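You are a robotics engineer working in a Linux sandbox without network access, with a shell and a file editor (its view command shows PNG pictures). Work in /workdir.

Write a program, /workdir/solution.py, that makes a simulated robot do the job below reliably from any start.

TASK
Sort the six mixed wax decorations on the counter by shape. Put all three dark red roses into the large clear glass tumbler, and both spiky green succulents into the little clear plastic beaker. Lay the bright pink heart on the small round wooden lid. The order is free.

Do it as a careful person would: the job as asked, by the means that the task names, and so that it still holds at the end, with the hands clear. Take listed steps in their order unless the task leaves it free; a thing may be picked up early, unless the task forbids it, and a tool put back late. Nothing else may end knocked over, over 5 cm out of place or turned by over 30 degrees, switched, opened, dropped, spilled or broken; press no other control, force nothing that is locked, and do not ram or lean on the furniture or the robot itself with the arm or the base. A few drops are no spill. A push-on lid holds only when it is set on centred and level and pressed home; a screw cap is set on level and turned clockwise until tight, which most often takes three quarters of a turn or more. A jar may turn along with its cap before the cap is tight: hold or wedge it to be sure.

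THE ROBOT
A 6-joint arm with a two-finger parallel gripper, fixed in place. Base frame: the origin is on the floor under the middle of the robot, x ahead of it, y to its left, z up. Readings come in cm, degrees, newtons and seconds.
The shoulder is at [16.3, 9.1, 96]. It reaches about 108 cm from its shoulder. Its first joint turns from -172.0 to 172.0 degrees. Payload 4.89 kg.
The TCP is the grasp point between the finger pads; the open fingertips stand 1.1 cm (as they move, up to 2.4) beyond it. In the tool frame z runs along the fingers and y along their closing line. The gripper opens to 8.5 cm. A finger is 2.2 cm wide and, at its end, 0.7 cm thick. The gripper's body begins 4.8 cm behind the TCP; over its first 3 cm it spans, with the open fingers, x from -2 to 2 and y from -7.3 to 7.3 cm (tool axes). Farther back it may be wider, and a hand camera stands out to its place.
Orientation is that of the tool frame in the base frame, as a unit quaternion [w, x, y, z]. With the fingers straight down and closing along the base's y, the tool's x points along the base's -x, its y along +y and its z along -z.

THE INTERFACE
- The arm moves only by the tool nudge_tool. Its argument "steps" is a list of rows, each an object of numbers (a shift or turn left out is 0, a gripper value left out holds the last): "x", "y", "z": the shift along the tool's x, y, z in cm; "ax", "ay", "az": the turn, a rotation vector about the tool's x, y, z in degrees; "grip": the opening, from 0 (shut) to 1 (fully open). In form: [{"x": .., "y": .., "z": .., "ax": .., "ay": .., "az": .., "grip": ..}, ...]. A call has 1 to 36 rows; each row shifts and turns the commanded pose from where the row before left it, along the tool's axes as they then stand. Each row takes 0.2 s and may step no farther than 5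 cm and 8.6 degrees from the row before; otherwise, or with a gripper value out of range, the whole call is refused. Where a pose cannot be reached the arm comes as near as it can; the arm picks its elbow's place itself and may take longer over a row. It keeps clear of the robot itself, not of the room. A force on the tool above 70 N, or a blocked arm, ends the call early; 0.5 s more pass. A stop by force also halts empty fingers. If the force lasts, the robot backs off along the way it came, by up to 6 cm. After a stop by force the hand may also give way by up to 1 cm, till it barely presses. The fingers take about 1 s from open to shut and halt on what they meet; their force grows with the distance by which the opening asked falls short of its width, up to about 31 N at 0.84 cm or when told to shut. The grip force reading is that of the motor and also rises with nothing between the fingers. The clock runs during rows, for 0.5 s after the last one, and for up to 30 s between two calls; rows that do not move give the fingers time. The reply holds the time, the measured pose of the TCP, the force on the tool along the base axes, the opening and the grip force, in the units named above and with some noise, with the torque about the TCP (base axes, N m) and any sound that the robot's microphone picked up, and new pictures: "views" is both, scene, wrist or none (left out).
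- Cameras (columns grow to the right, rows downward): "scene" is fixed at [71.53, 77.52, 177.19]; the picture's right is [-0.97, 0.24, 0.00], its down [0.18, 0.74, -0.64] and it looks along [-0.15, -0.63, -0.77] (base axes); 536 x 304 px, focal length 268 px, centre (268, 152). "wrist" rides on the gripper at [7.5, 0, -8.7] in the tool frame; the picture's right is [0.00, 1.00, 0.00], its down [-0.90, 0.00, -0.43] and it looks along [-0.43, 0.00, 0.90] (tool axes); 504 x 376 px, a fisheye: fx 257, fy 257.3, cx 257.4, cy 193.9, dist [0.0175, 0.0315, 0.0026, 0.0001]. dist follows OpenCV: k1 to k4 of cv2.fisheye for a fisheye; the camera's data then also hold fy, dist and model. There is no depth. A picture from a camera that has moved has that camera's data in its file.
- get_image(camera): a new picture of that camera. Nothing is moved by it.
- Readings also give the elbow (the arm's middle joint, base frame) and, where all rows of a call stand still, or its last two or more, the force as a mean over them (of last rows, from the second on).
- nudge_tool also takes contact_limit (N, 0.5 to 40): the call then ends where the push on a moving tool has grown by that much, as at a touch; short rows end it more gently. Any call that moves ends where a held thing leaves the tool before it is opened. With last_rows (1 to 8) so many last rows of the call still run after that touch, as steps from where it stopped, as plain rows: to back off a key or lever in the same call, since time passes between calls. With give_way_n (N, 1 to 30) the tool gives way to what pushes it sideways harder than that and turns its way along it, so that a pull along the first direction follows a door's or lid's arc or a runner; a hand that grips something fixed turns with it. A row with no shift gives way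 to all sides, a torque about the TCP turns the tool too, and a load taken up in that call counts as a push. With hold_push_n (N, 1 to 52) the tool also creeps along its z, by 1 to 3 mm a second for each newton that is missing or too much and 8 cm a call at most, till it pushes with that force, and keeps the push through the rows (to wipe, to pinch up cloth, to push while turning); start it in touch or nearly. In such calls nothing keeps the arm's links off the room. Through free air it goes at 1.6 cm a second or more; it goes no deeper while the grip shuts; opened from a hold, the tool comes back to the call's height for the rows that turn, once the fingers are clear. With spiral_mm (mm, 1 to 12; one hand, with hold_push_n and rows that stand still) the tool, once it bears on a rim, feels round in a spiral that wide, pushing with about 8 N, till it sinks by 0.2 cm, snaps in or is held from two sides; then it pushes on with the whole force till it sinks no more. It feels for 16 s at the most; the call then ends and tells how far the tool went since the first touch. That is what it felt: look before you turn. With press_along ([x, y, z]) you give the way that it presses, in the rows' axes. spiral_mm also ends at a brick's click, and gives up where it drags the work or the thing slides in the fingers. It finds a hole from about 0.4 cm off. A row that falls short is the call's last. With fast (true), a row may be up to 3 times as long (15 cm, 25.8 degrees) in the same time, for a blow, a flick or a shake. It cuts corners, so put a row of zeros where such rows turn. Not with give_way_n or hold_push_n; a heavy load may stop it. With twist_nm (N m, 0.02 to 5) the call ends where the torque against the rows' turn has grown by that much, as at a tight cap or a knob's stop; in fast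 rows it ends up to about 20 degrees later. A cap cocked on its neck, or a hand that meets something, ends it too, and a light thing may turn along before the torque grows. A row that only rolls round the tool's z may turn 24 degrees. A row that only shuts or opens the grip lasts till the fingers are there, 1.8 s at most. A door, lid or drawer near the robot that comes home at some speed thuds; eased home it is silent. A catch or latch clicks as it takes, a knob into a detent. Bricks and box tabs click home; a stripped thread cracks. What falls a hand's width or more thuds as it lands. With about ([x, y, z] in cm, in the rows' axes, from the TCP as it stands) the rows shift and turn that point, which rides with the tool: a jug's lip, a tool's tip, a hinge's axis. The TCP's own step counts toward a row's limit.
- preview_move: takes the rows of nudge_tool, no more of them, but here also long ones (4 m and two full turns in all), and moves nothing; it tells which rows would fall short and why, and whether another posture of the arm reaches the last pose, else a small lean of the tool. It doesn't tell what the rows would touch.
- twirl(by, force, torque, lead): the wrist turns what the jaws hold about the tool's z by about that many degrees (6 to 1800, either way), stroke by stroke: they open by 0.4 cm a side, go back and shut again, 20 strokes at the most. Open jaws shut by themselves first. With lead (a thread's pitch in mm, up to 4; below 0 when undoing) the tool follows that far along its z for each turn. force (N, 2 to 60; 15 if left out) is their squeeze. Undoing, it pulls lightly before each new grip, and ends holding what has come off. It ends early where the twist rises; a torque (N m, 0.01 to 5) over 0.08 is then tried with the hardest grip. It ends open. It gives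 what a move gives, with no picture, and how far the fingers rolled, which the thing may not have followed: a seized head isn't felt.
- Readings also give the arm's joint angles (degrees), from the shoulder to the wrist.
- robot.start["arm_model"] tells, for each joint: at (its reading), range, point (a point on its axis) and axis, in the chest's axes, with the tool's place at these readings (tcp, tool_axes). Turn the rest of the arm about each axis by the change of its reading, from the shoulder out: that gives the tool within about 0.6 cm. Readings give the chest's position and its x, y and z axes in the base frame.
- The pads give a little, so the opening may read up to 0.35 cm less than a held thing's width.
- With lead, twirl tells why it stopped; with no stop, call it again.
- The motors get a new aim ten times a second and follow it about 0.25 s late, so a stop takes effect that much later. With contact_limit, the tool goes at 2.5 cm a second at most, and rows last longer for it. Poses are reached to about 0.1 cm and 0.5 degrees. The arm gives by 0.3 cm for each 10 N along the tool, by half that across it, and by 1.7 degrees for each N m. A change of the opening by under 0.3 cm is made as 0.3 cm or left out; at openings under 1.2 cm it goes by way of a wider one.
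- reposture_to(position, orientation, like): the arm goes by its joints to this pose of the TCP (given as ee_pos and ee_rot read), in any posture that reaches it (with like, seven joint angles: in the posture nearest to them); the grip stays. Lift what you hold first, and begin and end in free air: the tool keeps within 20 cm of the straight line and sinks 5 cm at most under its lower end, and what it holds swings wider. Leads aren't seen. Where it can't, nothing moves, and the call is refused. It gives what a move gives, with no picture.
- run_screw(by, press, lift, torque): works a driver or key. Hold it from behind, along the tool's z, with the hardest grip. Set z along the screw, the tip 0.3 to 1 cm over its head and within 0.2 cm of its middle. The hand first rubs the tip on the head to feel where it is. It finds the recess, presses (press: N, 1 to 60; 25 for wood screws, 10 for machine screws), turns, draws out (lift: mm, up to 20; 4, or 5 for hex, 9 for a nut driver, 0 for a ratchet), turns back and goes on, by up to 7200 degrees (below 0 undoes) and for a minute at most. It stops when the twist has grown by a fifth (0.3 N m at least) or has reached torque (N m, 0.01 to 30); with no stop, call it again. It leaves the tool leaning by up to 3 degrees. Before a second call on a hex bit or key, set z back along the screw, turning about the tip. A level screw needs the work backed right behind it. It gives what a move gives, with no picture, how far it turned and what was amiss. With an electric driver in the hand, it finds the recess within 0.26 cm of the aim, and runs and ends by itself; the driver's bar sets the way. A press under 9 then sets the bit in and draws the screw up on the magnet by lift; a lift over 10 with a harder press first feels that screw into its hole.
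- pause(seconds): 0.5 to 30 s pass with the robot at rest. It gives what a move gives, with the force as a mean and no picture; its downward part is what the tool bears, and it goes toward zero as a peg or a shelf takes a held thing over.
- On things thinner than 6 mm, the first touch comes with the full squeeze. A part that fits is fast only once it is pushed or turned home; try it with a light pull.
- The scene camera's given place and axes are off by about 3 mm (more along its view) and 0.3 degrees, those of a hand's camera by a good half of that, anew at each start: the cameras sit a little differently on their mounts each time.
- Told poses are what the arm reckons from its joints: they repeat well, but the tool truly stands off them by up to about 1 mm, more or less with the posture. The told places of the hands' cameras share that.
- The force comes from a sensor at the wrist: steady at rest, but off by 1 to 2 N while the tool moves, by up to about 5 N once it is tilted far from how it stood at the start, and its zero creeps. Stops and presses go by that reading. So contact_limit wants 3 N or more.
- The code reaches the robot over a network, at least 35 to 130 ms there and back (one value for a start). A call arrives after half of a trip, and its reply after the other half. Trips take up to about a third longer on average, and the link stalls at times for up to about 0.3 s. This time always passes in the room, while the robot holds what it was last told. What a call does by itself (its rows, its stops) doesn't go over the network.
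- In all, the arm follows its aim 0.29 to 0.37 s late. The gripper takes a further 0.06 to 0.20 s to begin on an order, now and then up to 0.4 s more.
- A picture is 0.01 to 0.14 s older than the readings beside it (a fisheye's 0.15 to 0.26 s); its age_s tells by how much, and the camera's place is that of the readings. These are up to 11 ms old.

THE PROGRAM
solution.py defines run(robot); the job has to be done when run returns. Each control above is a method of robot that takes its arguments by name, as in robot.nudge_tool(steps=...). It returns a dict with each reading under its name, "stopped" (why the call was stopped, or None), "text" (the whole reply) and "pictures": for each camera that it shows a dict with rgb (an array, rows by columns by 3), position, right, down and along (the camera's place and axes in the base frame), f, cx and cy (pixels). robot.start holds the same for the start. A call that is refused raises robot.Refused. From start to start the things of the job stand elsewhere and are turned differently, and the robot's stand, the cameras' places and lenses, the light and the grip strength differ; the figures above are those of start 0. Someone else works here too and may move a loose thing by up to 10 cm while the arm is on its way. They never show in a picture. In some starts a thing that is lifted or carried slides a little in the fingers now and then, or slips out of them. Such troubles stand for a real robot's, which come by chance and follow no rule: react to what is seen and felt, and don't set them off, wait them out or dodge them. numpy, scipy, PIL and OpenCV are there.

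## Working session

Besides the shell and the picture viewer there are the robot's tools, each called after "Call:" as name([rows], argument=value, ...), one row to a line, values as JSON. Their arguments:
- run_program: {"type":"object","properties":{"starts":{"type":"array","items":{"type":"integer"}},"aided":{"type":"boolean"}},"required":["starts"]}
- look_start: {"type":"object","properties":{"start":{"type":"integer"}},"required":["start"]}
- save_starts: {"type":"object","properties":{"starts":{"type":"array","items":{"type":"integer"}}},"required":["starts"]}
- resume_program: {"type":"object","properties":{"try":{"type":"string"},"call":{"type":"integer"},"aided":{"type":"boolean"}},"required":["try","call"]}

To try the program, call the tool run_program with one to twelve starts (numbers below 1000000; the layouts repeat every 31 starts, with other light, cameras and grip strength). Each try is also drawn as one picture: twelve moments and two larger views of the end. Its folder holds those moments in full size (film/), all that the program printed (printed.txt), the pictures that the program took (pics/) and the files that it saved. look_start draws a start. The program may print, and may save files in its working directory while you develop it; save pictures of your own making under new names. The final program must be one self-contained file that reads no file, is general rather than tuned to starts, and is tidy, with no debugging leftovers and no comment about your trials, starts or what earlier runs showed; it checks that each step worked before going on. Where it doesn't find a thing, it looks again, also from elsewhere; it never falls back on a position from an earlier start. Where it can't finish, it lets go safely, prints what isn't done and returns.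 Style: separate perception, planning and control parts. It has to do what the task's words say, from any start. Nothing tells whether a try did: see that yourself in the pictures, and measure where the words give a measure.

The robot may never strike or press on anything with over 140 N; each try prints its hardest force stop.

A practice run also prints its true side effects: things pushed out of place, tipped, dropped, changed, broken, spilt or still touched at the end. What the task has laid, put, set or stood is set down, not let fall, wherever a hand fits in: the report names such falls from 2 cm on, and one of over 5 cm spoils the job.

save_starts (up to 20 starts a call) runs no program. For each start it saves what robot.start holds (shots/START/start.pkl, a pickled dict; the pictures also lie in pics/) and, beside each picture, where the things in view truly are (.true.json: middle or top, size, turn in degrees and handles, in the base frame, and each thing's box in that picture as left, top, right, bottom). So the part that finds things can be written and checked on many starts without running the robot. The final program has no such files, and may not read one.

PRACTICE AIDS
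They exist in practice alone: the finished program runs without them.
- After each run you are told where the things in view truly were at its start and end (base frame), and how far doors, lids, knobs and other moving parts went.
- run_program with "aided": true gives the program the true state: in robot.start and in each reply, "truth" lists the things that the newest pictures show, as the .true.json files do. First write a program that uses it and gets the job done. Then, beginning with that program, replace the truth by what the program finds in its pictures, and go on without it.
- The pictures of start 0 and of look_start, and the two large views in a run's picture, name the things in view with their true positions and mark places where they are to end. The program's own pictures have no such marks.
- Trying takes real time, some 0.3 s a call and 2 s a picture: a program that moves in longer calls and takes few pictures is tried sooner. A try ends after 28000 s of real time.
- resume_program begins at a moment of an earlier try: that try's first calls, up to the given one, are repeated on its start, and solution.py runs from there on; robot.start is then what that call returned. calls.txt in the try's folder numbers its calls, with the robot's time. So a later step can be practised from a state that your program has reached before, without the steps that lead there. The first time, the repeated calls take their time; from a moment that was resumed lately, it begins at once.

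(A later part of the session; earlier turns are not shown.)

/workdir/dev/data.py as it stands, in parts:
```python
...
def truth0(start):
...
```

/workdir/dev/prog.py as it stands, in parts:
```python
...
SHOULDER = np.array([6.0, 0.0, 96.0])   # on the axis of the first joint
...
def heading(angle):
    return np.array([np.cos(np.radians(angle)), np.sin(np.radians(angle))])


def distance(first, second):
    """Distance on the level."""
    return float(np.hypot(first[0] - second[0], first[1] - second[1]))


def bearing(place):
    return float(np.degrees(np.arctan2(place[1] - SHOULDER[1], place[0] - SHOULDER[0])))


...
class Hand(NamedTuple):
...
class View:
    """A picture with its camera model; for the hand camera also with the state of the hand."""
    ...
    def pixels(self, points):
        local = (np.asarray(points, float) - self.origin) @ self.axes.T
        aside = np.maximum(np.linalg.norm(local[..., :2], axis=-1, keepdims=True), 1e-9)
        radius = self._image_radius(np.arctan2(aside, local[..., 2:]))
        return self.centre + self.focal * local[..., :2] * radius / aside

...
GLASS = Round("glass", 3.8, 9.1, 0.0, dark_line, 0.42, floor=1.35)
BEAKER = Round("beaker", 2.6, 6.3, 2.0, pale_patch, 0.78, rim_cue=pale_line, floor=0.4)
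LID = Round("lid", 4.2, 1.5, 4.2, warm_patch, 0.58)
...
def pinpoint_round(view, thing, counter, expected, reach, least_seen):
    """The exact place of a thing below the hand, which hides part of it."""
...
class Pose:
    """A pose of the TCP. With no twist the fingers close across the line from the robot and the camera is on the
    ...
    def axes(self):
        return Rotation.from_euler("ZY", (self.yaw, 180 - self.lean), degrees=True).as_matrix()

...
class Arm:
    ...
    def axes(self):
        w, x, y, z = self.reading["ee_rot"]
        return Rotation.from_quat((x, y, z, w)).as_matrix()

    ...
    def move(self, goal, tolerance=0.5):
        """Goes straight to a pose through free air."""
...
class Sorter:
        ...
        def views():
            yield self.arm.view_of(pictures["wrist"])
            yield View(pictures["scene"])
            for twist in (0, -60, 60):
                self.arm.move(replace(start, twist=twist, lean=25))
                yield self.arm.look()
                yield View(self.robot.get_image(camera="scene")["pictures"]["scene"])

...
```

```bash
cd /workdir; cat > dev/logs.py <<'E'
import cv2, pickle, glob, sys, numpy as np
sys.path.insert(0,'/workdir/dev')
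from scipy.spatial.transform import Rotation as Rot
import prog
def quat_m(q): return Rot.from_quat([q[1],q[2],q[3],q[0]]).as_matrix()
def mount(d):
    for l in open(d+'/trace.txt'):
        if ' calibrate [' in l: return np.array([float(x) for x in l.split('[')[1].split(']')[0].split()])
    return np.zeros(3)
def load(d): return pickle.load(open(d+'/log.pkl','rb'))
def shots(d):
    """yields n, view-maker, last reading, truth, png path"""
    L=load(d); m=mount(d); last=None; files=sorted(glob.glob(d+'/pics/*_wrist.png'),key=lambda f:int(f.split('/')[-1].split('_')[0])); i=0
    for n,(name,k,r) in enumerate(L):
        if 'ee_pos' in r: last=r
        if 'wrist' in (r.get('pictures') or {}):
            f=files[i]; i+=1
            def mk(pic=r['pictures']['wrist'],last=last,f=f):
                pic=dict(pic); pic['rgb']=cv2.imread(f)[:,:,::-1].copy()
                return prog.View(pic,prog.Hand(np.array(last['ee_pos']),quat_m(last['ee_rot']),last['finger_gap'],last['gripper_force']>1.5),m)
            yield n,mk,last,[t for t in r.get('truth') or [] if 'size' in t and t['centre'][2]<120],f
def shot(d,n): return next(s for s in shots(d) if s[0]==n)
def calls(d,a,b):
    for n,(name,k,r) in enumerate(load(d)):
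        if a<=n<=b and 'ee_pos' in r:
            print(n,name,len(k.get('steps',[])),{x:y for x,y in k.items() if x!='steps'},'t',r['time'],r['ee_pos'],'gap',r['finger_gap'],'gf',r['gripper_force'],'F',r['contact_force'],r.get('stopped'),'|',r.get('sound',''))
E
python3 - <<'E'
import sys; sys.path.insert(0,'dev'); import logs
logs.calls('runs/012_start5',0,5)
L=logs.load('runs/012_start5'); print(L[0][2]['ee_rot'],L[0][2]['joint angles']); print(L[2][2]['text'][:900]); print(L[2][1]['steps'][:2])
E
cat runs/012_start5/trace.txt; echo; grep -n "pinpoint beaker\|follow beaker" runs/012_start17/trace.txt | head -12 | cut -c1-160;  grep -n "RAISED\|survey\|pick \|deliver" runs/012_start8/trace.txt | cut -c1-250 | head -36
```

```text
0 start 0 {} t 0.0 [23.3, 31.11, 131.89] gap 8.52 gf 0.0 F [0.0, 0.0, 0.0] None | 
1 nudge_tool 1 {} t 1.1 [23.3, 31.12, 131.89] gap 8.52 gf 0.1 F [0.2, -0.2, 0.1] None | 
2 nudge_tool 7 {} t 2.5 [23.25, 31.11, 125.04] gap 8.52 gf 0.0 F [0.0, 0.2, 1.0] None | 
3 nudge_tool 5 {} t 3.6 [23.25, 31.1, 125.05] gap 8.52 gf 0.0 F [-0.3, 0.1, 0.8] None | 
4 nudge_tool 5 {} t 4.6 [23.25, 31.1, 125.05] gap 8.52 gf 0.0 F [-0.4, 0.4, 0.8] None | 
[0.001, 0.001, 1.0, 0.001] [38.8, -15.4, 0.0, 76.2, 60.9, 90.0, 38.8]
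time: 2.5
ee_pos: [23.25, 31.11, 125.04]
ee_rot: [0.0, 0.001, 1.0, 0.001]
contact_force: [0.0, 0.2, 1.0]
moment: [-0.06, 0.0, -0.01]
finger_gap: 8.52
gripper_force: 0.0
joint angles: [38.8, -19.3, 0.0, 89.8, 70.5, 90.0, 38.9]
elbow: [-5.41, -8.32, 136.1]
out of reach, approached as far as the arm can: row 3 (row 3: the arm would meet the robot's body; short by 2.8 cm and 0.0 degrees)
joints allow a turn about the tool's z of: [130.0, -210.0]
chest position: [-0.0, -0.0, 95.99]
chest axes: [[1.0, 0.0, 0.0], [0.0, 1.0, 0.0], [0.0, 0.0, 1.0]]
[{'x': 0.006444987110025775, 'y': -0.006444987110025775, 'z': 3.2224871100257775, 'ax': 0.11459117705405678, 'ay': -2.2918236422392175e-07, 'az': -0.0002291830416489265}, {'x': 0.006445012889923223, 'y': 0.0, 'z': 3.2224935549677713, 'ax': 0.0, 'ay': 0.0, 'az': 0.0}]
#0 find_hub [65.04 29.91]
#1 set_gap 8.5 -> 8.52 0.1 Fz 0.1
#4 look_at RAISED Setback('the arm fell short of a pose')
#4 survey RAISED Setback('the arm fell short of a pose')

19:#29 pinpoint beaker score 0.76 off 0.12 [73.85 -1.06]
20:#29 follow beaker 0.12 [73.85 -1.06] t 56.5 at [ 73.99  -1.03 105.97] tw 0 ln -0 gap 3.26 gf 17.0 F [-0.08, -0.27, -0.07]
22:#31 pinpoint beaker score 0.68 off 0.09 [73.77 -1.02]
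24:#34 pinpoint beaker score 0.48 off 0.69 [74.53 -0.94]
25:#38 pinpoint beaker score 0.76 off 0.04 [73.81 -1.06]
26:#38 follow beaker 0.04 [73.81 -1.06] t 69.4 at [ 73.82  -1.03 106.01] tw 0 ln -0 gap 3.26 gf 16.8 F [-0.29, 0.18, -0.48]
28:#40 pinpoint beaker score 0.69 off 0.06 [73.77 -1.02]
30:#43 pinpoint beaker score 0.48 off 0.68 [74.49 -1.02]
31:#47 pinpoint beaker score 0.75 off 0.0 [73.81 -1.06]
32:#47 follow beaker 0.0 [73.81 -1.06] t 82.4 at [ 73.77  -1.08 105.96] tw 0 ln -0 gap 3.26 gf 16.7 F [-0.35, -0.39, -0.06]
34:#49 pinpoint beaker score 0.65 off 0.04 [73.81 -1.02]
36:#52 pinpoint beaker score 0.48 off 0.68 [74.49 -1.02]
6:#8 survey [('rose', [71.3, 25.0], 2.9), ('succulent', [78.5, 26.2], 3.1), ('rose', [77.1, 21.6], 2.5), ('succulent', [71.7, 19.4], 3.5), ('heart', [71.9, 30.5], 2.5), ('rose', [77.6, 31.3], 2.4)] {'rose': 0, 'succulent': 0, 'heart': 0}
16:#24 pick heart surface 91.95 tip 92.02 t 47.0 at [72.01 30.55 94.43] tw 10 ln -0 gap 2.44 gf 17.6 F [-0.2, -0.88, 0.45]
25:#38 deliver heart t 70.4 at [ 78.75  50.59 106.01] tw 0 ln 11 gap 3.47 gf 0.1 F [-0.01, -0.72, 0.28]
34:#49 pick succulent surface 91.99 tip 92.03 t 91.4 at [71.89 19.46 94.37] tw 30 ln 0 gap 3.4 gf 17.3 F [-0.94, -0.12, 0.53]
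42:#61 deliver succulent t 108.2 at [ 92.08   7.91 106.  ] tw -0 ln 6 gap 3.96 gf 0.1 F [-0.13, -0.4, -0.08]
52:#73 pick succulent surface 91.94 tip 92.05 t 131.2 at [78.73 26.41 94.41] tw 40 ln 0 gap 3.2 gf 18.7 F [-0.3, -0.46, 1.15]
60:#85 deliver succulent t 148.8 at [ 92.47   7.7  106.02] tw 0 ln 8 gap 3.73 gf 0.1 F [-0.01, -0.17, -0.18]
72:#101 pick RAISED Setback('the fingers closed on nothing')
77:#110 survey [('rose', [71.4, 25.0], 2.9), ('rose', [77.3, 21.7], 2.5), ('rose', [73.8, 27.8], 2.4)] {'rose': 0, 'succulent': 2, 'heart': 1}
86:#124 pick rose surface 91.95 tip 92.08 t 220.3 at [73.81 27.91 94.5 ] tw 40 ln -0 gap 2.32 gf 7.2 F [-0.29, 0.17, 0.09]
95:#137 deliver rose t 241.4 at [ 71.55 -23.03 106.02] tw -0 ln 0 gap 2.81 gf 0.0 F [-0.57, 0.49, -0.23]
106:#150 pick rose surface 91.95 tip 92.02 t 265.9 at [77.24 21.7  94.44] tw 0 ln -0 gap 2.21 gf 8.5 F [0.14, -0.01, 0.8]
115:#163 deliver rose t 287.5 at [ 69.81 -22.57 106.02] tw -0 ln 0 gap 2.65 gf 0.0 F [-0.55, 0.36, -0.21]
126:#176 pick rose surface 91.94 tip 92.05 t 311.8 at [71.43 25.09 94.44] tw 0 ln 0 gap 2.81 gf 6.8 F [0.55, -0.19, 0.21]
128:#179 deliver RAISED Dropped('the piece slipped out of the fingers')
140:#201 survey [('heart', [64.6, -1.3], 2.8)] {'rose': 2, 'succulent': 2, 'heart': 0}
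151:#216 pick heart surface 90.98 tip 91.08 t 389.2 at [64.62 -1.19 93.46] tw -0 ln -0 gap 2.81 gf 8.5 F [-0.37, 0.39, 0.37]
160:#230 deliver heart t 412.1 at [ 78.73  50.77 105.99] tw -0 ln 10 gap 3.8 gf 0.1 F [-0.19, 0.61, -0.15]
167:#242 survey [('rose', [77.6, 50.6], 3.7)] {'rose': 2, 'succulent': 2, 'heart': 1}
170:#247 hover_over RAISED Setback('a rose is no longer where it was')
171:#247 pick RAISED Setback('a rose is no longer where it was')
178:#260 survey [('rose', [77.5, 50.7], 3.6)] {'rose': 2, 'succulent': 2, 'heart': 1}
181:#265 hover_over RAISED Setback('a rose is no longer where it was')
182:#265 pick RAISED Setback('a rose is no longer where it was')
187:#274 survey [('rose', [77.7, 50.4], 3.3)] {'rose': 2, 'succulent': 2, 'heart': 1}
190:#279 hover_over RAISED Setback('a rose is no longer where it was')
191:#279 pick RAISED Setback('a rose is no longer where it was')
198:#292 survey [('rose', [77.6, 50.7], 3.6)] {'rose': 2, 'succulent': 2, 'heart': 1}
201:#297 hover_over RAISED Setback('a rose is no longer where it was')
202:#297 pick RAISED Setback('a rose is no longer where it was')
209:#310 survey [('rose', [77.6, 50.6], 3.7)] {'rose': 2, 'succulent': 2, 'heart': 1}
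212:#315 hover_over RAISED Setback('a rose is no longer where it was')
213:#315 pick RAISED Setback('a rose is no longer where it was')
220:#328 survey [('rose', [77.5, 50.6], 3.6)] {'rose': 2, 'succulent': 2, 'heart': 1}
223:#333 hover_over RAISED Setback('a rose is no longer where it was')
224:#333 pick RAISED Setback('a rose is no longer where it was')
```

```bash
cd /workdir; grep -n "RAISED\|survey\|pick \|deliver" runs/012_start21/trace.txt | cut -c1-200 | sed -n 1,17p; echo; grep -n "RAISED\|survey\|pick \|deliver" runs/012_start28/trace.txt | cut -c1-200; python3 - <<'E'
import sys; sys.path.insert(0,'dev'); import logs
logs.calls('runs/012_start8',176,181)
for d in ('runs/012_start8',):
    for n,mk,last,T,f in logs.shots(d):
        if 178<n<250: print(n,last['ee_pos'],[(t['name'][4:],t['centre'],t['tilt']) for t in T if t['name'] in('wax rose','wax heart')])
E
```

```text
6:#8 survey [('succulent', [52.0, -43.8], 3.0), ('rose', [45.4, -47.0], 2.9), ('succulent', [40.1, -41.1], 3.5), ('rose', [44.0, -38.3], 2.5), ('heart', [48.2, -33.1], 2.4), ('rose', [51.2, -36.6], 2.
16:#24 pick heart surface 91.95 tip 92.03 t 46.4 at [ 48.16 -33.12  94.44] tw 1 ln -0 gap 2.47 gf 20.3 F [-0.27, 0.13, 0.12]
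25:#38 deliver heart t 70.4 at [ 74.76 -35.5  105.98] tw -0 ln -0 gap 3.53 gf 0.0 F [-0.1, 0.41, -0.15]
34:#49 pick succulent surface 91.94 tip 92.06 t 92.1 at [ 40.15 -40.9   94.39] tw 50 ln -0 gap 3.38 gf 21.4 F [-0.15, -0.33, -0.24]
42:#61 deliver succulent t 110.8 at [ 18.41 -68.56 105.98] tw 0 ln -0 gap 3.84 gf 0.1 F [-0.02, -0.14, -0.38]
53:#74 pick rose surface 91.97 tip 92.02 t 135.4 at [ 51.26 -36.46  94.44] tw -0 ln -0 gap 2.24 gf 11.6 F [0.13, 0.28, -0.2]
62:#87 deliver rose t 155.7 at [ 31.92 -49.25 106.04] tw 0 ln -0 gap 2.7 gf 0.1 F [-0.24, 0.16, -0.2]
75:#107 pick rose surface 91.99 tip 92.1 t 190.4 at [ 50.76 -34.49  94.52] tw 0 ln -0 gap 2.32 gf 11.2 F [0.26, 0.02, -0.49]
84:#120 deliver rose t 210.9 at [ 30.99 -47.77 105.99] tw 0 ln 0 gap 2.81 gf 0.0 F [-0.07, -0.28, -0.53]
94:#132 pick rose surface 91.97 tip 92.07 t 232.7 at [ 45.6  -46.88  94.45] tw 0 ln 0 gap 2.93 gf 7.5 F [0.15, -0.03, -0.15]
103:#145 deliver rose t 252.4 at [ 31.4  -48.38 105.97] tw 0 ln -0 gap 3.38 gf 0.0 F [0.21, 0.07, -0.16]
114:#158 pick succulent surface 92.0 tip 92.12 t 277.0 at [ 52.12 -43.81  94.48] tw -30 ln 0 gap 3.12 gf 16.8 F [0.38, 0.11, -0.16]
122:#170 deliver succulent t 295.0 at [ 18.47 -68.61 106.06] tw 0 ln 0 gap 3.65 gf 0.0 F [-0.11, 0.08, -0.27]
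127:#178 survey [('rose', [74.6, -35.5], 2.2)] {'succulent': 2, 'rose': 2, 'heart': 1}
130:#183 hover_over RAISED Setback('a rose is no longer where it was')
131:#183 pick RAISED Setback('a rose is no longer where it was')
136:#192 survey [('rose', [74.6, -35.5], 2.1)] {'succulent': 2, 'rose': 2, 'heart': 1}

6:#8 survey [('heart', [73.3, 26.6], 2.5), ('rose', [85.6, 25.0], 2.9), ('succulent', [80.8, 25.9], 3.2), ('rose', [84.2, 20.4], 2.5), ('succulent', [76.5, 19.2], 3.6), ('rose', [83.8, 30.3], 2.4)] {'
16:#24 pick heart surface 91.94 tip 92.07 t 45.9 at [73.63 26.58 94.48] tw 0 ln -0 gap 2.35 gf 39.7 F [-0.26, 0.84, -0.25]
18:#26 deliver RAISED Dropped('the piece slipped out of the fingers')
23:#35 survey [('heart', [73.4, 26.8], 2.5), ('rose', [85.8, 25.1], 2.9), ('succulent', [81.0, 26.0], 3.2), ('rose', [84.4, 20.5], 2.5), ('succulent', [76.6, 19.3], 3.6), ('rose', [83.9, 30.4], 2.4)] 
26:#40 hover_over RAISED Setback('a heart is no longer where it was')
27:#40 pick RAISED Setback('a heart is no longer where it was')
32:#49 survey [('heart', [78.0, 23.7], 2.5), ('rose', [85.7, 25.0], 2.9), ('succulent', [81.0, 26.0], 3.2), ('rose', [84.4, 20.5], 2.5), ('succulent', [76.6, 19.3], 3.6), ('rose', [83.9, 30.5], 2.4)] 
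42:#62 pick succulent surface 91.96 tip 92.02 t 113.0 at [81.06 25.95 94.38] tw 0 ln 0 gap 3.21 gf 16.8 F [-0.18, -0.55, 0.19]
50:#74 deliver succulent t 128.9 at [ 78.43   8.98 106.05] tw -0 ln 0 gap 3.73 gf 0.0 F [-0.38, 0.38, 0.04]
59:#85 pick heart surface 91.94 tip 91.99 t 149.0 at [78.19 23.75 94.4 ] tw 20 ln -0 gap 2.48 gf 18.3 F [-0.51, 0.09, 0.55]
68:#99 deliver heart t 172.1 at [ 75.76  57.81 106.03] tw 0 ln 15 gap 3.51 gf 0.1 F [-1.66, 0.78, -0.12]
78:#111 pick succulent surface 91.98 tip 91.99 t 194.7 at [77.01 18.98 94.35] tw -0 ln 0 gap 3.21 gf 18.9 F [-0.84, 0.41, -0.11]
86:#123 deliver succulent t 210.8 at [ 78.38   8.87 105.98] tw 0 ln 0 gap 3.75 gf 0.0 F [-0.62, -0.26, 0.09]
96:#135 pick rose surface 91.96 tip 91.98 t 233.0 at [83.89 30.68 94.41] tw -0 ln 0 gap 2.16 gf 12.0 F [-0.95, 0.06, 1.01]
105:#148 deliver rose t 253.7 at [ 82.42 -19.58 106.  ] tw 0 ln 0 gap 2.65 gf 0.1 F [-0.8, 0.57, 0.36]
115:#162 pick rose surface 91.92 tip 91.98 t 279.4 at [84.58 20.25 94.41] tw 20 ln 0 gap 2.19 gf 10.3 F [-0.58, 0.24, 0.48]
124:#175 deliver rose t 299.6 at [ 80.63 -19.1  106.03] tw 0 ln 0 gap 2.67 gf 0.1 F [-1.31, -0.09, -0.24]
135:#190 pick rose surface 91.95 tip 91.99 t 327.1 at [85.79 25.13 94.38] tw -0 ln 0 gap 2.75 gf 5.7 F [-0.79, 0.27, -0.3]
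144:#203 deliver rose t 347.6 at [ 81.58 -19.27 106.01] tw 0 ln 0 gap 3.27 gf 0.1 F [-0.98, 0.31, -0.15]
149:#211 survey [] {'heart': 1, 'rose': 3, 'succulent': 2}
176 nudge_tool 1 {} t 311.8 [71.43, 25.09, 94.44] gap 2.81 gf 6.8 F [0.6, 0.0, 0.4] None | 
177 nudge_tool 6 {} t 313.7 [71.38, 25.15, 105.97] gap 2.81 gf 6.5 F [-0.5, 0.1, -0.9] None | 
178 nudge_tool 15 {} t 316.0 [70.82, -9.89, 105.87] gap 2.53 gf 0.0 F [0.1, 0.5, -0.1] stopped in row 9: the held thing left the tool; the commanded pose is now the measured one | 
179 nudge_tool 1 {} t 317.5 [70.84, -9.89, 105.91] gap 2.21 gf 0.0 F [-0.6, 0.8, 0.2] None | 
180 nudge_tool 1 {} t 319.2 [70.84, -9.89, 105.91] gap 8.51 gf 0.0 F [-0.4, 0.7, 0.3] None | 
181 nudge_tool 11 {} t 322.1 [66.87, 21.62, 106.08] gap 8.51 gf 0.0 F [0.2, 0.1, -0.1] None | 
183 [66.86, 21.65, 118.96] [('rose', [64.6, -1.0, 92.1], 126), ('rose', [68.9, -21.9, 93.3], 0), ('heart', [78.8, 50.7, 93.2], 0)]
185 [72.74, 1.56, 119.1] [('rose', [64.6, -1.0, 92.1], 126), ('rose', [68.9, -21.9, 93.3], 0), ('heart', [78.8, 50.7, 93.2], 0)]
187 [58.71, 40.98, 119.0] [('rose', [64.6, -1.0, 92.1], 126), ('rose', [68.9, -21.9, 93.3], 0), ('heart', [78.8, 50.7, 93.2], 0)]
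189 [62.84, -8.72, 118.81] [('rose', [64.6, -1.0, 92.1], 126), ('rose', [68.9, -21.9, 93.3], 0), ('heart', [78.8, 50.7, 93.2], 0)]
191 [58.72, 3.96, 118.92] [('rose', [64.6, -1.0, 92.1], 126), ('rose', [68.9, -21.9, 93.3], 0), ('heart', [78.8, 50.7, 93.2], 0)]
193 [71.57, 12.08, 119.02] [('rose', [64.6, -1.0, 92.1], 126), ('rose', [68.9, -21.9, 93.3], 0), ('heart', [78.8, 50.7, 93.2], 0)]
195 [64.39, 31.97, 119.01] [('rose', [64.6, -1.0, 92.1], 126), ('rose', [68.9, -21.9, 93.3], 0), ('heart', [78.8, 50.7, 93.2], 0)]
197 [71.87, -10.73, 118.92] [('rose', [64.6, -1.0, 92.1], 126), ('rose', [68.9, -21.9, 93.3], 0), ('rose', [71.8, -23.4, 93.2], 0), ('heart', [78.8, 50.7, 93.2], 0)]
199 [49.87, 28.54, 118.8] [('rose', [64.6, -1.0, 92.1], 126), ('rose', [68.9, -21.9, 93.3], 0), ('heart', [78.8, 50.7, 93.2], 0)]
201 [51.34, 48.91, 118.98] [('rose', [64.6, -1.0, 92.1], 126), ('rose', [68.9, -21.9, 93.3], 0), ('heart', [78.8, 50.7, 93.2], 0)]
206 [64.61, -1.38, 98.81] [('rose', [64.6, -1.0, 92.1], 126), ('rose', [68.9, -21.9, 93.3], 0), ('heart', [78.8, 50.7, 93.2], 0)]
219 [78.8, 50.84, 106.14] [('rose', [78.8, 51.1, 104.8], 119), ('rose', [68.9, -21.9, 93.3], 0), ('heart', [78.8, 50.7, 93.2], 0)]
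221 [78.73, 50.57, 98.01] [('rose', [78.7, 50.8, 96.7], 123), ('rose', [68.9, -21.9, 93.3], 0), ('heart', [78.8, 50.7, 93.2], 0)]
224 [78.7, 50.71, 96.38] [('rose', [78.6, 50.9, 95.1], 123), ('rose', [68.9, -21.9, 93.3], 0), ('heart', [78.8, 50.7, 93.2], 0)]
230 [78.73, 50.77, 105.99] [('rose', [76.8, 50.3, 93.9], 78), ('rose', [68.9, -21.9, 93.3], 0), ('heart', [79.0, 50.7, 93.2], 0)]
234 [66.93, 21.65, 119.01] [('rose', [76.8, 50.3, 93.9], 78), ('rose', [68.9, -21.9, 93.3], 0), ('heart', [79.0, 50.7, 93.2], 0)]
236 [72.62, 1.47, 119.03] [('rose', [76.8, 50.3, 93.9], 78), ('rose', [68.9, -21.9, 93.3], 0), ('heart', [79.0, 50.7, 93.2], 0)]
238 [58.74, 40.95, 118.91] [('rose', [76.8, 50.3, 93.9], 78), ('rose', [68.9, -21.9, 93.3], 0), ('heart', [79.0, 50.7, 93.2], 0)]
240 [63.13, -8.67, 118.96] [('rose', [76.8, 50.3, 93.9], 78), ('rose', [68.9, -21.9, 93.3], 0), ('heart', [79.0, 50.7, 93.2], 0)]
242 [58.63, 3.99, 119.02] [('rose', [76.8, 50.3, 93.9], 78), ('rose', [68.9, -21.9, 93.3], 0), ('heart', [79.0, 50.7, 93.2], 0)]
247 [77.5, 50.47, 100.26] [('rose', [76.8, 50.3, 93.9], 78), ('rose', [68.9, -21.9, 93.3], 0), ('heart', [79.0, 50.7, 93.2], 0)]
```

```bash
cd /workdir; sed -n 7,19p runs/012_start28/trace.txt | cut -c1-170; cat > dev/feat.py <<'E'
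import sys,glob,pickle,numpy as np,cv2
sys.path.insert(0,'/workdir/dev'); import logs,prog,data
from scipy.spatial.transform import Rotation as Rot
rows=[]
def add(tag,st,n,v,rgb,T):
    light,warm,green=cv2.split(v.colours); day=np.percentile(light[v.clear],70)
    mask=green<-0.6
    count,labels=cv2.connectedComponents(cv2.morphologyEx(np.uint8(mask),cv2.MORPH_CLOSE,np.ones((3,3))))
    R=[t for t in T if t['name'] in('wax rose','wax heart')]
    for l in range(1,count):
        r,c=np.nonzero(labels==l)
        if len(r)<12 or not R: continue
        px=v.pixels([t['centre'] for t in R]); d=np.hypot(px[:,0]-c.mean(),px[:,1]-r.mean()); t=R[d.argmin()]
        if d.min()>np.sqrt(len(r))*0.5+2 or t['centre'][2]>94.5: continue
        ring=cv2.dilate(np.uint8(labels==l),np.ones((21,21)))>0; ring&=cv2.dilate(np.uint8(labels==l),np.ones((9,9)))==0; ring&=v.clear
        if not ring.any(): continue
        y,x=int(r.mean()),int(c.mean()); h=int(np.sqrt(len(r)))+2
        crop=cv2.resize(cv2.copyMakeBorder(rgb,99,99,99,99,0)[y+99-h:y+99+h,x+99-h:x+99+h],(48,48))
        rows.append(dict(tag=tag,st=st,n=n,name=t['name'][4:],tilt=t['tilt'],z=t['centre'][2],px=rgb[r,c].copy(),day=day,dayrgb=np.percentile(rgb[v.clear],70,axis=0),ring=np.median(rgb[ring],0),away=np.linalg.norm(v.origin-t['centre']),down=-((np.array(t['centre'])-v.origin)/np.linalg.norm(v.origin-t['centre']))[2],crop=crop,whole=v.clear[r,c].all(),
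          inglass=any(u['name']=='candle glass' and prog.distance(u['centre'],t['centre'])<4 for u in T)))
for d in sorted(glob.glob('/workdir/runs/01[1-9]_start*')+glob.glob('/workdir/runs/0[2-9]*_start*')):
    try: S=list(logs.shots(d))
    except Exception: continue
    for n,mk,last,T,f in S[:70]:
        if T: add(d.split('/')[-1],int(d.split('start')[-1]),n,mk(),cv2.imread(f)[:,:,::-1],T)
for st,tag,r,T in data.views():
    p=r['pictures']['wrist']; v=prog.View(p,prog.Hand(np.array(r['ee_pos']),logs.quat_m(r['ee_rot']),r['finger_gap'],False)); add('d%d'%st,st,tag,v,p['rgb'],T)
for st in range(40):
    r=pickle.load(open(f'/workdir/shots/{st}/start.pkl','rb')); p=r['pictures']['wrist']
    v=prog.View(p,prog.Hand(np.array(r['ee_pos']),logs.quat_m(r['ee_rot']),r['finger_gap'],False)); add('s%d'%st,st,0,v,p['rgb'],list(data.truth0(st).values()))
pickle.dump(rows,open('/workdir/dev/feat.pkl','wb')); print(len(rows))
E
python3 dev/feat.py
```

```text
#13 calibrate [ 0.17 -0.03  0.  ]
#15 set_gap 3.5 -> 3.51 0.1 Fz 0.0
#16 feel_toward False goal z 99.83 t 32.9 at [73.5  26.71 99.86] tw 0 ln -0 gap 3.51 gf 0.1 F [-0.47, 0.05, 0.06]
#17 hover_over heart [73.65 26.63] 2.49 (1.2, 0.0, 0.0)
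#19 feel_toward False goal z 94.73 t 38.1 at [73.71 26.57 94.67] tw 0 ln 0 gap 3.51 gf 0.0 F [-0.21, 0.13, 0.35]
#20 feel_toward True goal z 93.13 t 40.4 at [73.7  26.64 94.27] tw 0 ln 0 gap 3.51 gf 0.2 F [-0.6, 0.1, 0.1]
#22 set_gap 2.8 -> 2.81 0.1 Fz -0.5
#23 set_gap 2.49 -> 2.51 0.2 Fz -0.4
#24 set_gap 2.18 -> 2.35 39.7 Fz -0.2
#24 pick heart surface 91.94 tip 92.07 t 45.9 at [73.63 26.58 94.48] tw 0 ln -0 gap 2.35 gf 39.7 F [-0.26, 0.84, -0.25]
#26 set_gap 1.87 -> 1.92 0.1 Fz -0.1
#26 deliver RAISED Dropped('the piece slipped out of the fingers')
#28 set_gap 8.5 -> 8.48 0.1 Fz 0.3
1120
```

```bash
cd /workdir; python3 - <<'E'
import sys; sys.path.insert(0,'dev'); import logs
logs.calls('runs/012_start28',21,28)
for n,mk,last,T,f in logs.shots('runs/012_start28'):
    if 15<n<50: print(n,[(t['centre'],t['yaw'],t['tilt']) for t in T if t['name']=='wax heart'])
import pickle,numpy as np,cv2
R=pickle.load(open('dev/feat.pkl','rb'))
import matplotlib; matplotlib.use('Agg'); import matplotlib.pyplot as plt
E
python3 - <<'E'
import pickle,numpy as np,cv2
R=pickle.load(open('/workdir/dev/feat.pkl','rb'))
R=[r for r in R if not r['inglass'] and r['whole']]
im=np.full((700,1400,3),255,np.uint8)
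def feats(r):
    L=np.log(r['px'].astype(float)+10); m=np.median(L,0); D=np.log(r['dayrgb']+10)
    return np.median(L.mean(1))-r['day'], m[2]-m[1], m[2]-m[1]-(D[2]-D[1]), m[0]-m[1]
for r in R:
    a,b,c,d=feats(r); col=(255,0,255) if r['name']=='heart' else ((0,0,160) if r['tilt']<20 else (0,200,0))
    cv2.circle(im,(int(700+a*450),int(600-b*900)),2,col,-1)
    cv2.circle(im,(int(700+d*400),int(600-b*900)),2,col,-1)
for x in np.arange(-1.4,0,.2): cv2.putText(im,'%.1f'%x,(int(700+x*450),690),0,.4,0)
for x in np.arange(0.2,1.8,.2): cv2.putText(im,'%.1f'%x,(int(700+x*400),690),0,.4,0)
for y in np.arange(-.1,.7,.1): cv2.putText(im,'%.1f'%y,(0,int(600-y*900)),0,.4,0)
rng=np.random.default_rng(0)
H=[r['crop'] for r in R if r['name']=='heart']; A=[r['crop'] for r in R if r['name']=='rose' and r['tilt']<20]; B=[r['crop'] for r in R if r['name']=='rose' and r['tilt']>=20]
strip=lambda X:np.hstack([X[i][:,:,::-1] for i in rng.choice(len(X),29)]+[np.zeros((48,8,3),np.uint8)])
cv2.imwrite('/workdir/dev/o.png',np.vstack([im,strip(H),strip(H),strip(A),strip(B)]))
E
```

```text
21 nudge_tool 4 {} t 41.8 [73.64, 26.58, 94.47] gap 3.51 gf 0.1 F [-0.3, 0.9, -0.4] None | 
22 nudge_tool 1 {} t 42.9 [73.63, 26.58, 94.47] gap 2.81 gf 0.1 F [0.0, 0.7, -0.5] None | 
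23 nudge_tool 1 {} t 44.4 [73.63, 26.58, 94.47] gap 2.51 gf 0.2 F [-0.3, 0.9, -0.4] None | 
24 nudge_tool 1 {} t 45.9 [73.63, 26.58, 94.48] gap 2.35 gf 39.7 F [-0.3, 0.8, -0.2] None | 
25 nudge_tool 6 {} t 46.7 [73.62, 26.58, 98.4] gap 2.19 gf 0.0 F [-0.2, 0.6, -0.4] stopped in row 2: the held thing left the tool; the commanded pose is now the measured one | 
26 nudge_tool 1 {} t 47.5 [73.62, 26.58, 98.4] gap 1.92 gf 0.1 F [-0.4, 0.9, -0.1] None | 
27 nudge_tool 5 {} t 49.2 [73.65, 26.6, 106.0] gap 1.92 gf 0.0 F [-0.2, 0.5, 0.3] None | 
28 nudge_tool 1 {} t 50.9 [73.66, 26.6, 105.99] gap 8.48 gf 0.1 F [-0.2, 0.6, 0.3] None | 
17 [([73.7, 26.4, 92.7], -7.0, 0)]
31 [([73.6, 26.6, 92.7], -5.0, 0)]
33 [([73.6, 26.6, 92.7], -5.0, 0)]
35 [([73.6, 26.6, 92.7], -5.0, 0)]
40 [([78.2, 23.5, 92.7], -7.0, 0)]
45 [([78.2, 23.5, 92.7], -7.0, 0)]
47 [([78.2, 23.5, 92.7], -7.0, 0)]
49 [([78.2, 23.5, 92.7], -7.0, 0)]Traceback (most recent call last):
  File "<stdin>", line 7, in <module>
ModuleNotFoundError: No module named 'matplotlib'
```

View /workdir/dev/o.png

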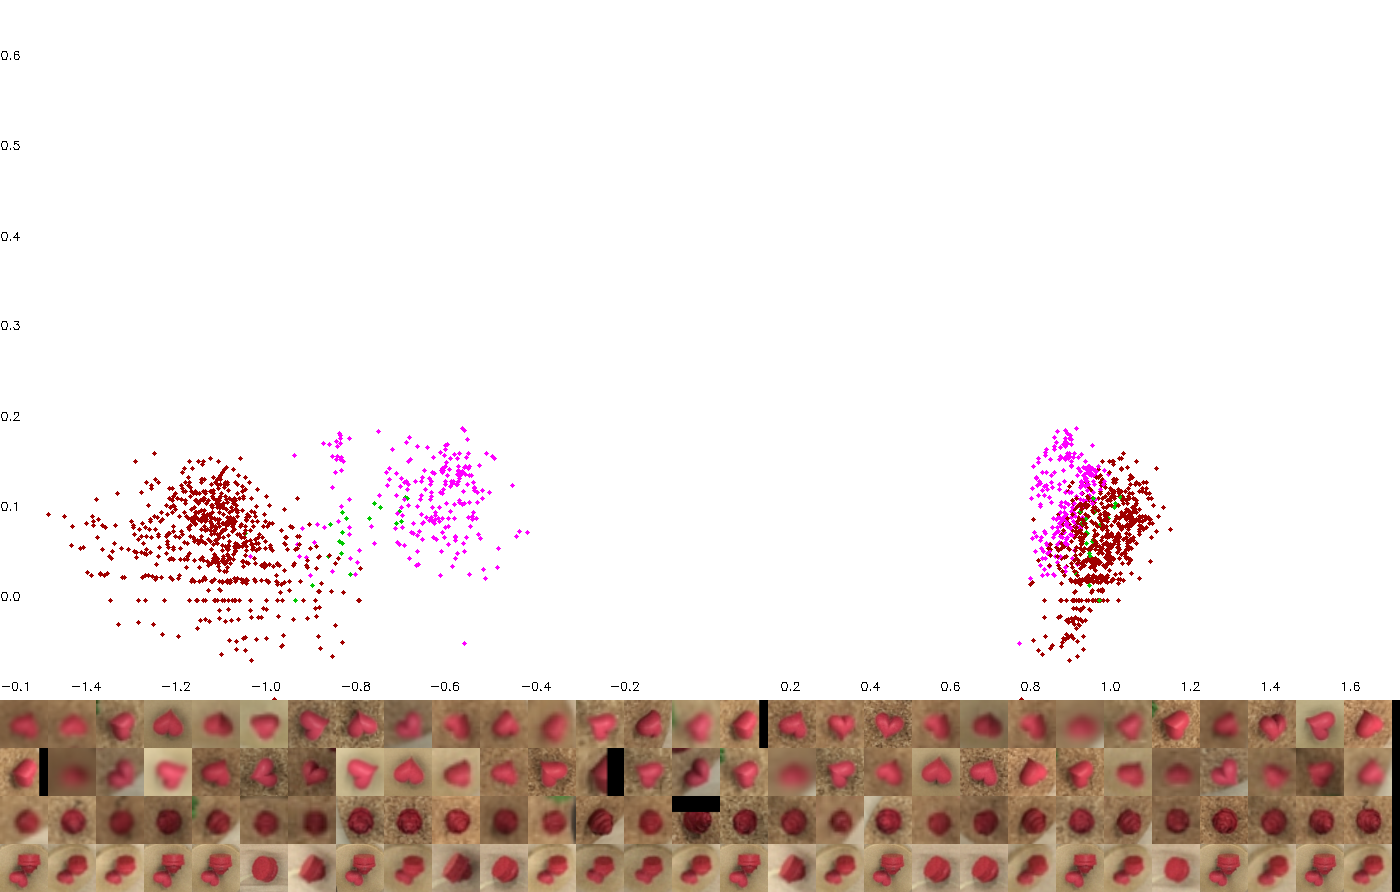

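```bash
cd /workdir; cat dev/prog.py > solution.py; cat >> solution.py <<'E'

def run(robot):
    arm=Arm(robot)
    arm.move(Pose(SHOULDER[:2]+55*heading(bearing(arm.position)),125.0))
    for b in (45,20,-5,-30,-55):
        arm.move(Pose(SHOULDER[:2]+52*heading(b),125.0))
        line=[]
        for z,lean,tw in ((119,10,0),(119,35,0),(106,0,0),(106,0,90),(106,0,-90),(106,20,0),(94,0,0),(94,0,90),(94,0,-90)):
            best=None
            for r in range(50,19,-4):
                g=Pose(SHOULDER[:2]+r*heading(b),z,tw,lean)
                row=dict(zip(("x","y","z","ax","ay","az"),map(float,(*(arm.axes.T@(g.position-arm.position)),*Rotation.from_matrix(arm.axes.T@g.axes).as_rotvec(degrees=True)))))
                t=robot.preview_move(steps=[row])["text"]
                if "short" in t: break
                best=r
            line.append(best)
        print(b,line)
    print(t[:300])
E
cat > dev/t11.py <<'E'
import sys,glob,numpy as np
sys.path.insert(0,'/workdir/dev'); import logs,prog
from prog import *
N={'candle glass':GLASS,'plastic beaker':BEAKER,'wooden candle lid':LID}
res={}
rng=np.random.default_rng(0)
def test(v,th,e):
    near=pinpoint_round(v,th,91.,e,0.25,0.35); far=pinpoint_round(v,th,91.,e,2.5,0.35)
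    return near.score,near.score/max(far.score,1e-3)
for d in sorted(glob.glob('/workdir/runs/01[1-9]_start*')):
    P={};k=0
    for n,mk,last,T,f in logs.shots(d):
        for t in T:
            if t['name'] in N: P[t['name']]=np.array(t['centre'][:2])
        if last['gripper_force']<1.5 or last['ee_pos'][2]>104.9: continue
        k+=1
        if k>14: break
        nm=min(P,key=lambda k:distance(P[k],last['ee_pos'])); th=N[nm]; v=mk()
        res.setdefault(nm,[]).append([test(v,th,P[nm])]+[test(v,th,P[nm]+r*heading(rng.uniform(0,360))) for r in (1.2,2.0,3.0)])
for nm,r in res.items():
    r=np.array(r); print(nm,len(r),'true score',np.percentile(r[:,0,0],[0,5,50]).round(2),'ratio',np.percentile(r[:,0,1],[0,5,50]).round(2))
    for i in (1,2,3): print('   shifted',i,'score',np.percentile(r[:,i,0],[50,95,100]).round(2),'ratio',np.percentile(r[:,i,1],[50,95,100]).round(2))
E
python3 dev/t11.py; sed -n 61,72p runs/012_start8/trace.txt | cut -c1-150
```

```text
plastic beaker 34 true score [0.51 0.52 0.67] ratio [1. 1. 1.]
   shifted 1 score [0.37 0.48 0.48] ratio [0.55 0.98 1.  ]
   shifted 2 score [0.06 0.3  0.36] ratio [0.09 0.47 0.61]
   shifted 3 score [-0.    0.16  0.18] ratio [-0.    0.24  0.37]
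wooden candle lid 12 true score [0.79 0.81 0.86] ratio [1. 1. 1.]
   shifted 1 score [0.64 0.81 0.83] ratio [0.75 0.94 0.94]
   shifted 2 score [0.25 0.46 0.52] ratio [0.3  0.52 0.56]
   shifted 3 score [0.13 0.21 0.23] ratio [0.16 0.26 0.28]
candle glass 30 true score [0.17 0.2  0.94] ratio [0.95 1.   1.  ]
   shifted 1 score [-0.05  0.06  0.1 ] ratio [-0.06  0.17  0.4 ]
   shifted 2 score [-0.02  0.04  0.06] ratio [-0.03  0.06  0.07]
   shifted 3 score [-0.02  0.02  0.05] ratio [-0.04  0.82  1.5 ]
#87 set_gap 3.41 -> 3.45 0.0 Fz 0.5
#88 feel_toward False goal z 99.84 t 157.0 at [77.8  31.53 99.85] tw 0 ln -0 gap 3.45 gf 0.0 F [-0.21, -0.26, 0.75]
#89 hover_over rose [77.79 31.52] 2.37 (1.2, 0.0, 0.0)
#91 feel_toward False goal z 94.73 t 162.5 at [77.8  31.51 94.76] tw 0 ln -0 gap 3.45 gf 0.0 F [0.15, -0.02, 0.73]
#92 feel_toward True goal z 93.13 t 164.6 at [77.77 31.48 94.3 ] tw 0 ln -0 gap 3.45 gf 0.0 F [0.0, -0.4, 1.3]
#96 set_gap 2.68 -> 2.71 0.0 Fz 0.3
#97 set_gap 2.37 -> 2.32 0.0 Fz 0.3
#98 set_gap 2.06 -> 2.05 0.1 Fz 0.3
#99 set_gap 1.75 -> 1.73 0.1 Fz 0.3
#100 set_gap 1.44 -> 1.45 0.1 Fz 0.1
#101 set_gap 3.37 -> 3.31 0.1 Fz 0.3
#101 pick RAISED Setback('the fingers closed on nothing')
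```

Call:
run_program(starts=[5], aided=true)

```text
start 5: the program ran to its end; ended at 66 s after 361 calls; force stops 0; side effects: none; picture: runs/013_start5/film.png
truly, at the start (base frame, cm): wax rose middle [58.2, 30.0, 93.0], turned -90.0 degrees; candle glass middle [60.1, 13.7, 95.6], turned 120.0 degrees; wax rose middle [67.9, 24.4, 93.0], turned -90.0 degrees; wax rose middle [67.4, 35.8, 92.9], turned 167.0 degrees; wax succulent middle [63.4, 24.2, 93.2], turned -81.0 degrees; plastic beaker middle [84.7, 27.8, 94.2], turned 130.0 degrees; wax succulent middle [69.1, 29.8, 93.1], turned 170.0 degrees; wax heart middle [61.2, 34.4, 92.7], turned 111.0 degrees; wooden candle lid middle [82.6, 45.0, 91.7], turned 66.0 degrees
truly, at the end (base frame, cm): wax rose middle [58.2, 30.0, 93.0], turned -90.0 degrees; candle glass middle [60.1, 13.7, 95.6], turned 120.0 degrees; wax rose middle [67.9, 24.4, 93.0], turned -90.0 degrees; wax rose middle [67.4, 35.8, 92.9], turned 167.0 degrees; wax succulent middle [63.4, 24.2, 93.2], turned -81.0 degrees; plastic beaker middle [84.7, 27.8, 94.2], turned 130.0 degrees; wax succulent middle [69.1, 29.8, 93.1], turned 170.0 degrees; wax heart middle [61.2, 34.4, 92.7], turned 111.0 degrees; wooden candle lid middle [82.6, 45.0, 91.7], turned 66.0 degrees
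45 [22, 30, 22, 22, 22, 22, 22, 22, 22]
20 [22, 30, 22, 22, 22, 22, 22, 22, 22]
-5 [22, 30, 22, 22, 22, 22, 22, 22, 22]
-30 [22, 30, 22, 22, 22, 22, 22, 22, 22]
-55 [22, 30, 22, 22, 22, 22, 22, 22, 22]
every row is in reach
```

```bash
cd /workdir; cat > dev/held.py <<'E'
import sys,glob,numpy as np
sys.path.insert(0,'/workdir/dev'); import logs,prog
for d in sorted(sum((glob.glob('/workdir/runs/'+p) for p in sys.argv[1:]),[])):
    out=[];prev=False
    for n,mk,last,T,f in logs.shots(d):
        held=last['gripper_force']>1.5
        if held:
            P=np.array(last['ee_pos']);A=logs.quat_m(last['ee_rot'])
            W=[t for t in T if t['name'] in('wax rose','wax heart','wax succulent') and np.linalg.norm(t['centre']-P)<4]
            if W:
                t=min(W,key=lambda t:np.linalg.norm(t['centre']-P)); o=A.T@(t['centre']-P)
                if not prev: out.append([t['name'][4:7]])
                out[-1].append(o); prev=True
        else: prev=False
    print(d[14:],' | '.join('%s %s d%.1f'%(o[0],np.round(o[-1],1).tolist(),np.linalg.norm(o[-1]-o[1])) for o in out[:8]))
E
python3 dev/held.py '012_*'; python3 - <<'E'
import pickle,numpy as np
R=pickle.load(open('/workdir/dev/feat.pkl','rb'))
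R=[r for r in R if not r['inglass'] and r['whole']]
for nm,sel in (('heart',lambda r:r['name']=='heart' and r['z']<93),('heart on lid',lambda r:r['name']=='heart' and r['z']>=93),('rose',lambda r:r['name']=='rose' and r['tilt']<20),('toppled',lambda r:r['name']=='rose' and r['tilt']>20 and r['z']<93)):
    for lo,hi in ((0,19),(19,30),(30,45),(45,99)):
        v=[np.median(np.log(r['px']+10.).mean(1))-r['day'] for r in R if sel(r) and lo<r['away']<=hi]
        w=[np.percentile(np.log(r['px'][:,0]+10.),80)-np.log(r['dayrgb'][0]+10) for r in R if sel(r) and lo<r['away']<=hi]
        if v: print(nm,lo,hi,len(v),np.percentile(v,[0,5,50,95,100]).round(2),np.percentile(w,[0,5,50,95,100]).round(2))
E
```

```text
012_start10 hea [-0.1, -0.0, 1.9] d0.1 | suc [0.0, -0.1, 1.4] d0.1 | suc [0.0, -0.1, 1.4] d0.0 | ros [0.1, -0.1, 1.7] d0.0 | ros [0.0, -0.1, 1.6] d0.1 | ros [-0.0, -0.0, 1.6] d0.1
012_start17 suc [0.1, 0.0, 1.2] d0.1 | suc [0.2, -0.0, 1.2] d0.1 | suc [0.2, -0.0, 1.2] d0.1 | suc [0.2, -0.0, 1.2] d0.1 | suc [0.2, -0.1, 1.2] d0.1 | suc [0.1, -0.1, 1.3] d0.1 | suc [0.2, -0.0, 1.2] d0.1 | suc [0.1, -0.1, 1.2] d0.0
012_start21 hea [0.1, -0.0, 1.7] d0.1 | suc [-0.0, -0.0, 1.2] d0.1 | ros [-0.2, 0.0, 1.6] d0.1 | ros [-0.1, -0.1, 1.5] d0.1 | ros [-0.1, -0.0, 1.4] d0.1 | suc [0.0, -0.0, 1.3] d0.1
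012_start28 suc [0.1, 0.0, 1.3] d0.1 | hea [0.1, 0.0, 1.7] d0.1 | suc [0.1, 0.0, 1.1] d0.1 | ros [0.0, -0.0, 1.5] d0.1 | ros [0.0, 0.0, 1.4] d0.1 | ros [0.0, -0.0, 1.4] d0.1
012_start5 
012_start8 hea [0.0, 0.0, 1.8] d0.1 | suc [0.0, -0.0, 1.1] d0.1 | suc [0.1, -0.0, 1.2] d0.1 | ros [-0.0, 0.0, 1.6] d0.1 | ros [-0.2, -0.0, 1.4] d0.1 | ros [0.1, 0.2, 1.3] d0.1
heart 0 19 8 [-0.67 -0.65 -0.57 -0.52 -0.52] [-0.08 -0.05  0.03  0.07  0.07]
heart 19 30 41 [-0.65 -0.63 -0.54 -0.49 -0.46] [-0.06  0.    0.04  0.11  0.14]
heart 30 45 97 [-1.   -0.82 -0.62 -0.51 -0.49] [-0.3  -0.13 -0.    0.08  0.12]
heart 45 99 55 [-0.72 -0.69 -0.57 -0.41 -0.38] [-0.06 -0.05  0.03  0.14  0.19]
heart on lid 0 19 7 [-0.54 -0.54 -0.54 -0.53 -0.53] [0.02 0.02 0.02 0.03 0.03]
heart on lid 19 30 7 [-0.6  -0.59 -0.54 -0.48 -0.46] [0.01 0.01 0.03 0.1  0.12]
heart on lid 30 45 4 [-0.78 -0.77 -0.6  -0.48 -0.48] [-0.11 -0.1   0.01  0.09  0.1 ]
heart on lid 45 99 26 [-0.89 -0.89 -0.76 -0.54 -0.53] [-0.3  -0.28 -0.12  0.03  0.06]
rose 0 19 48 [-1.41 -1.22 -1.07 -0.98 -0.95] [-0.72 -0.5  -0.36 -0.27 -0.24]
rose 19 30 198 [-1.45 -1.3  -1.1  -0.99 -0.94] [-0.78 -0.63 -0.4  -0.3  -0.23]
rose 30 45 292 [-1.4  -1.24 -1.07 -0.94 -0.87] [-0.74 -0.59 -0.39 -0.29 -0.19]
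rose 45 99 166 [-1.39 -1.24 -0.97 -0.82 -0.75] [-0.7  -0.6  -0.32 -0.16 -0.11]
toppled 0 19 1 [-0.72 -0.72 -0.72 -0.72 -0.72] [-0.13 -0.13 -0.13 -0.13 -0.13]
toppled 30 45 4 [-1.01 -0.97 -0.72 -0.66 -0.65] [-0.37 -0.34 -0.12 -0.07 -0.06]
toppled 45 99 1 [-0.82 -0.82 -0.82 -0.82 -0.82] [-0.13 -0.13 -0.13 -0.13 -0.13]
```

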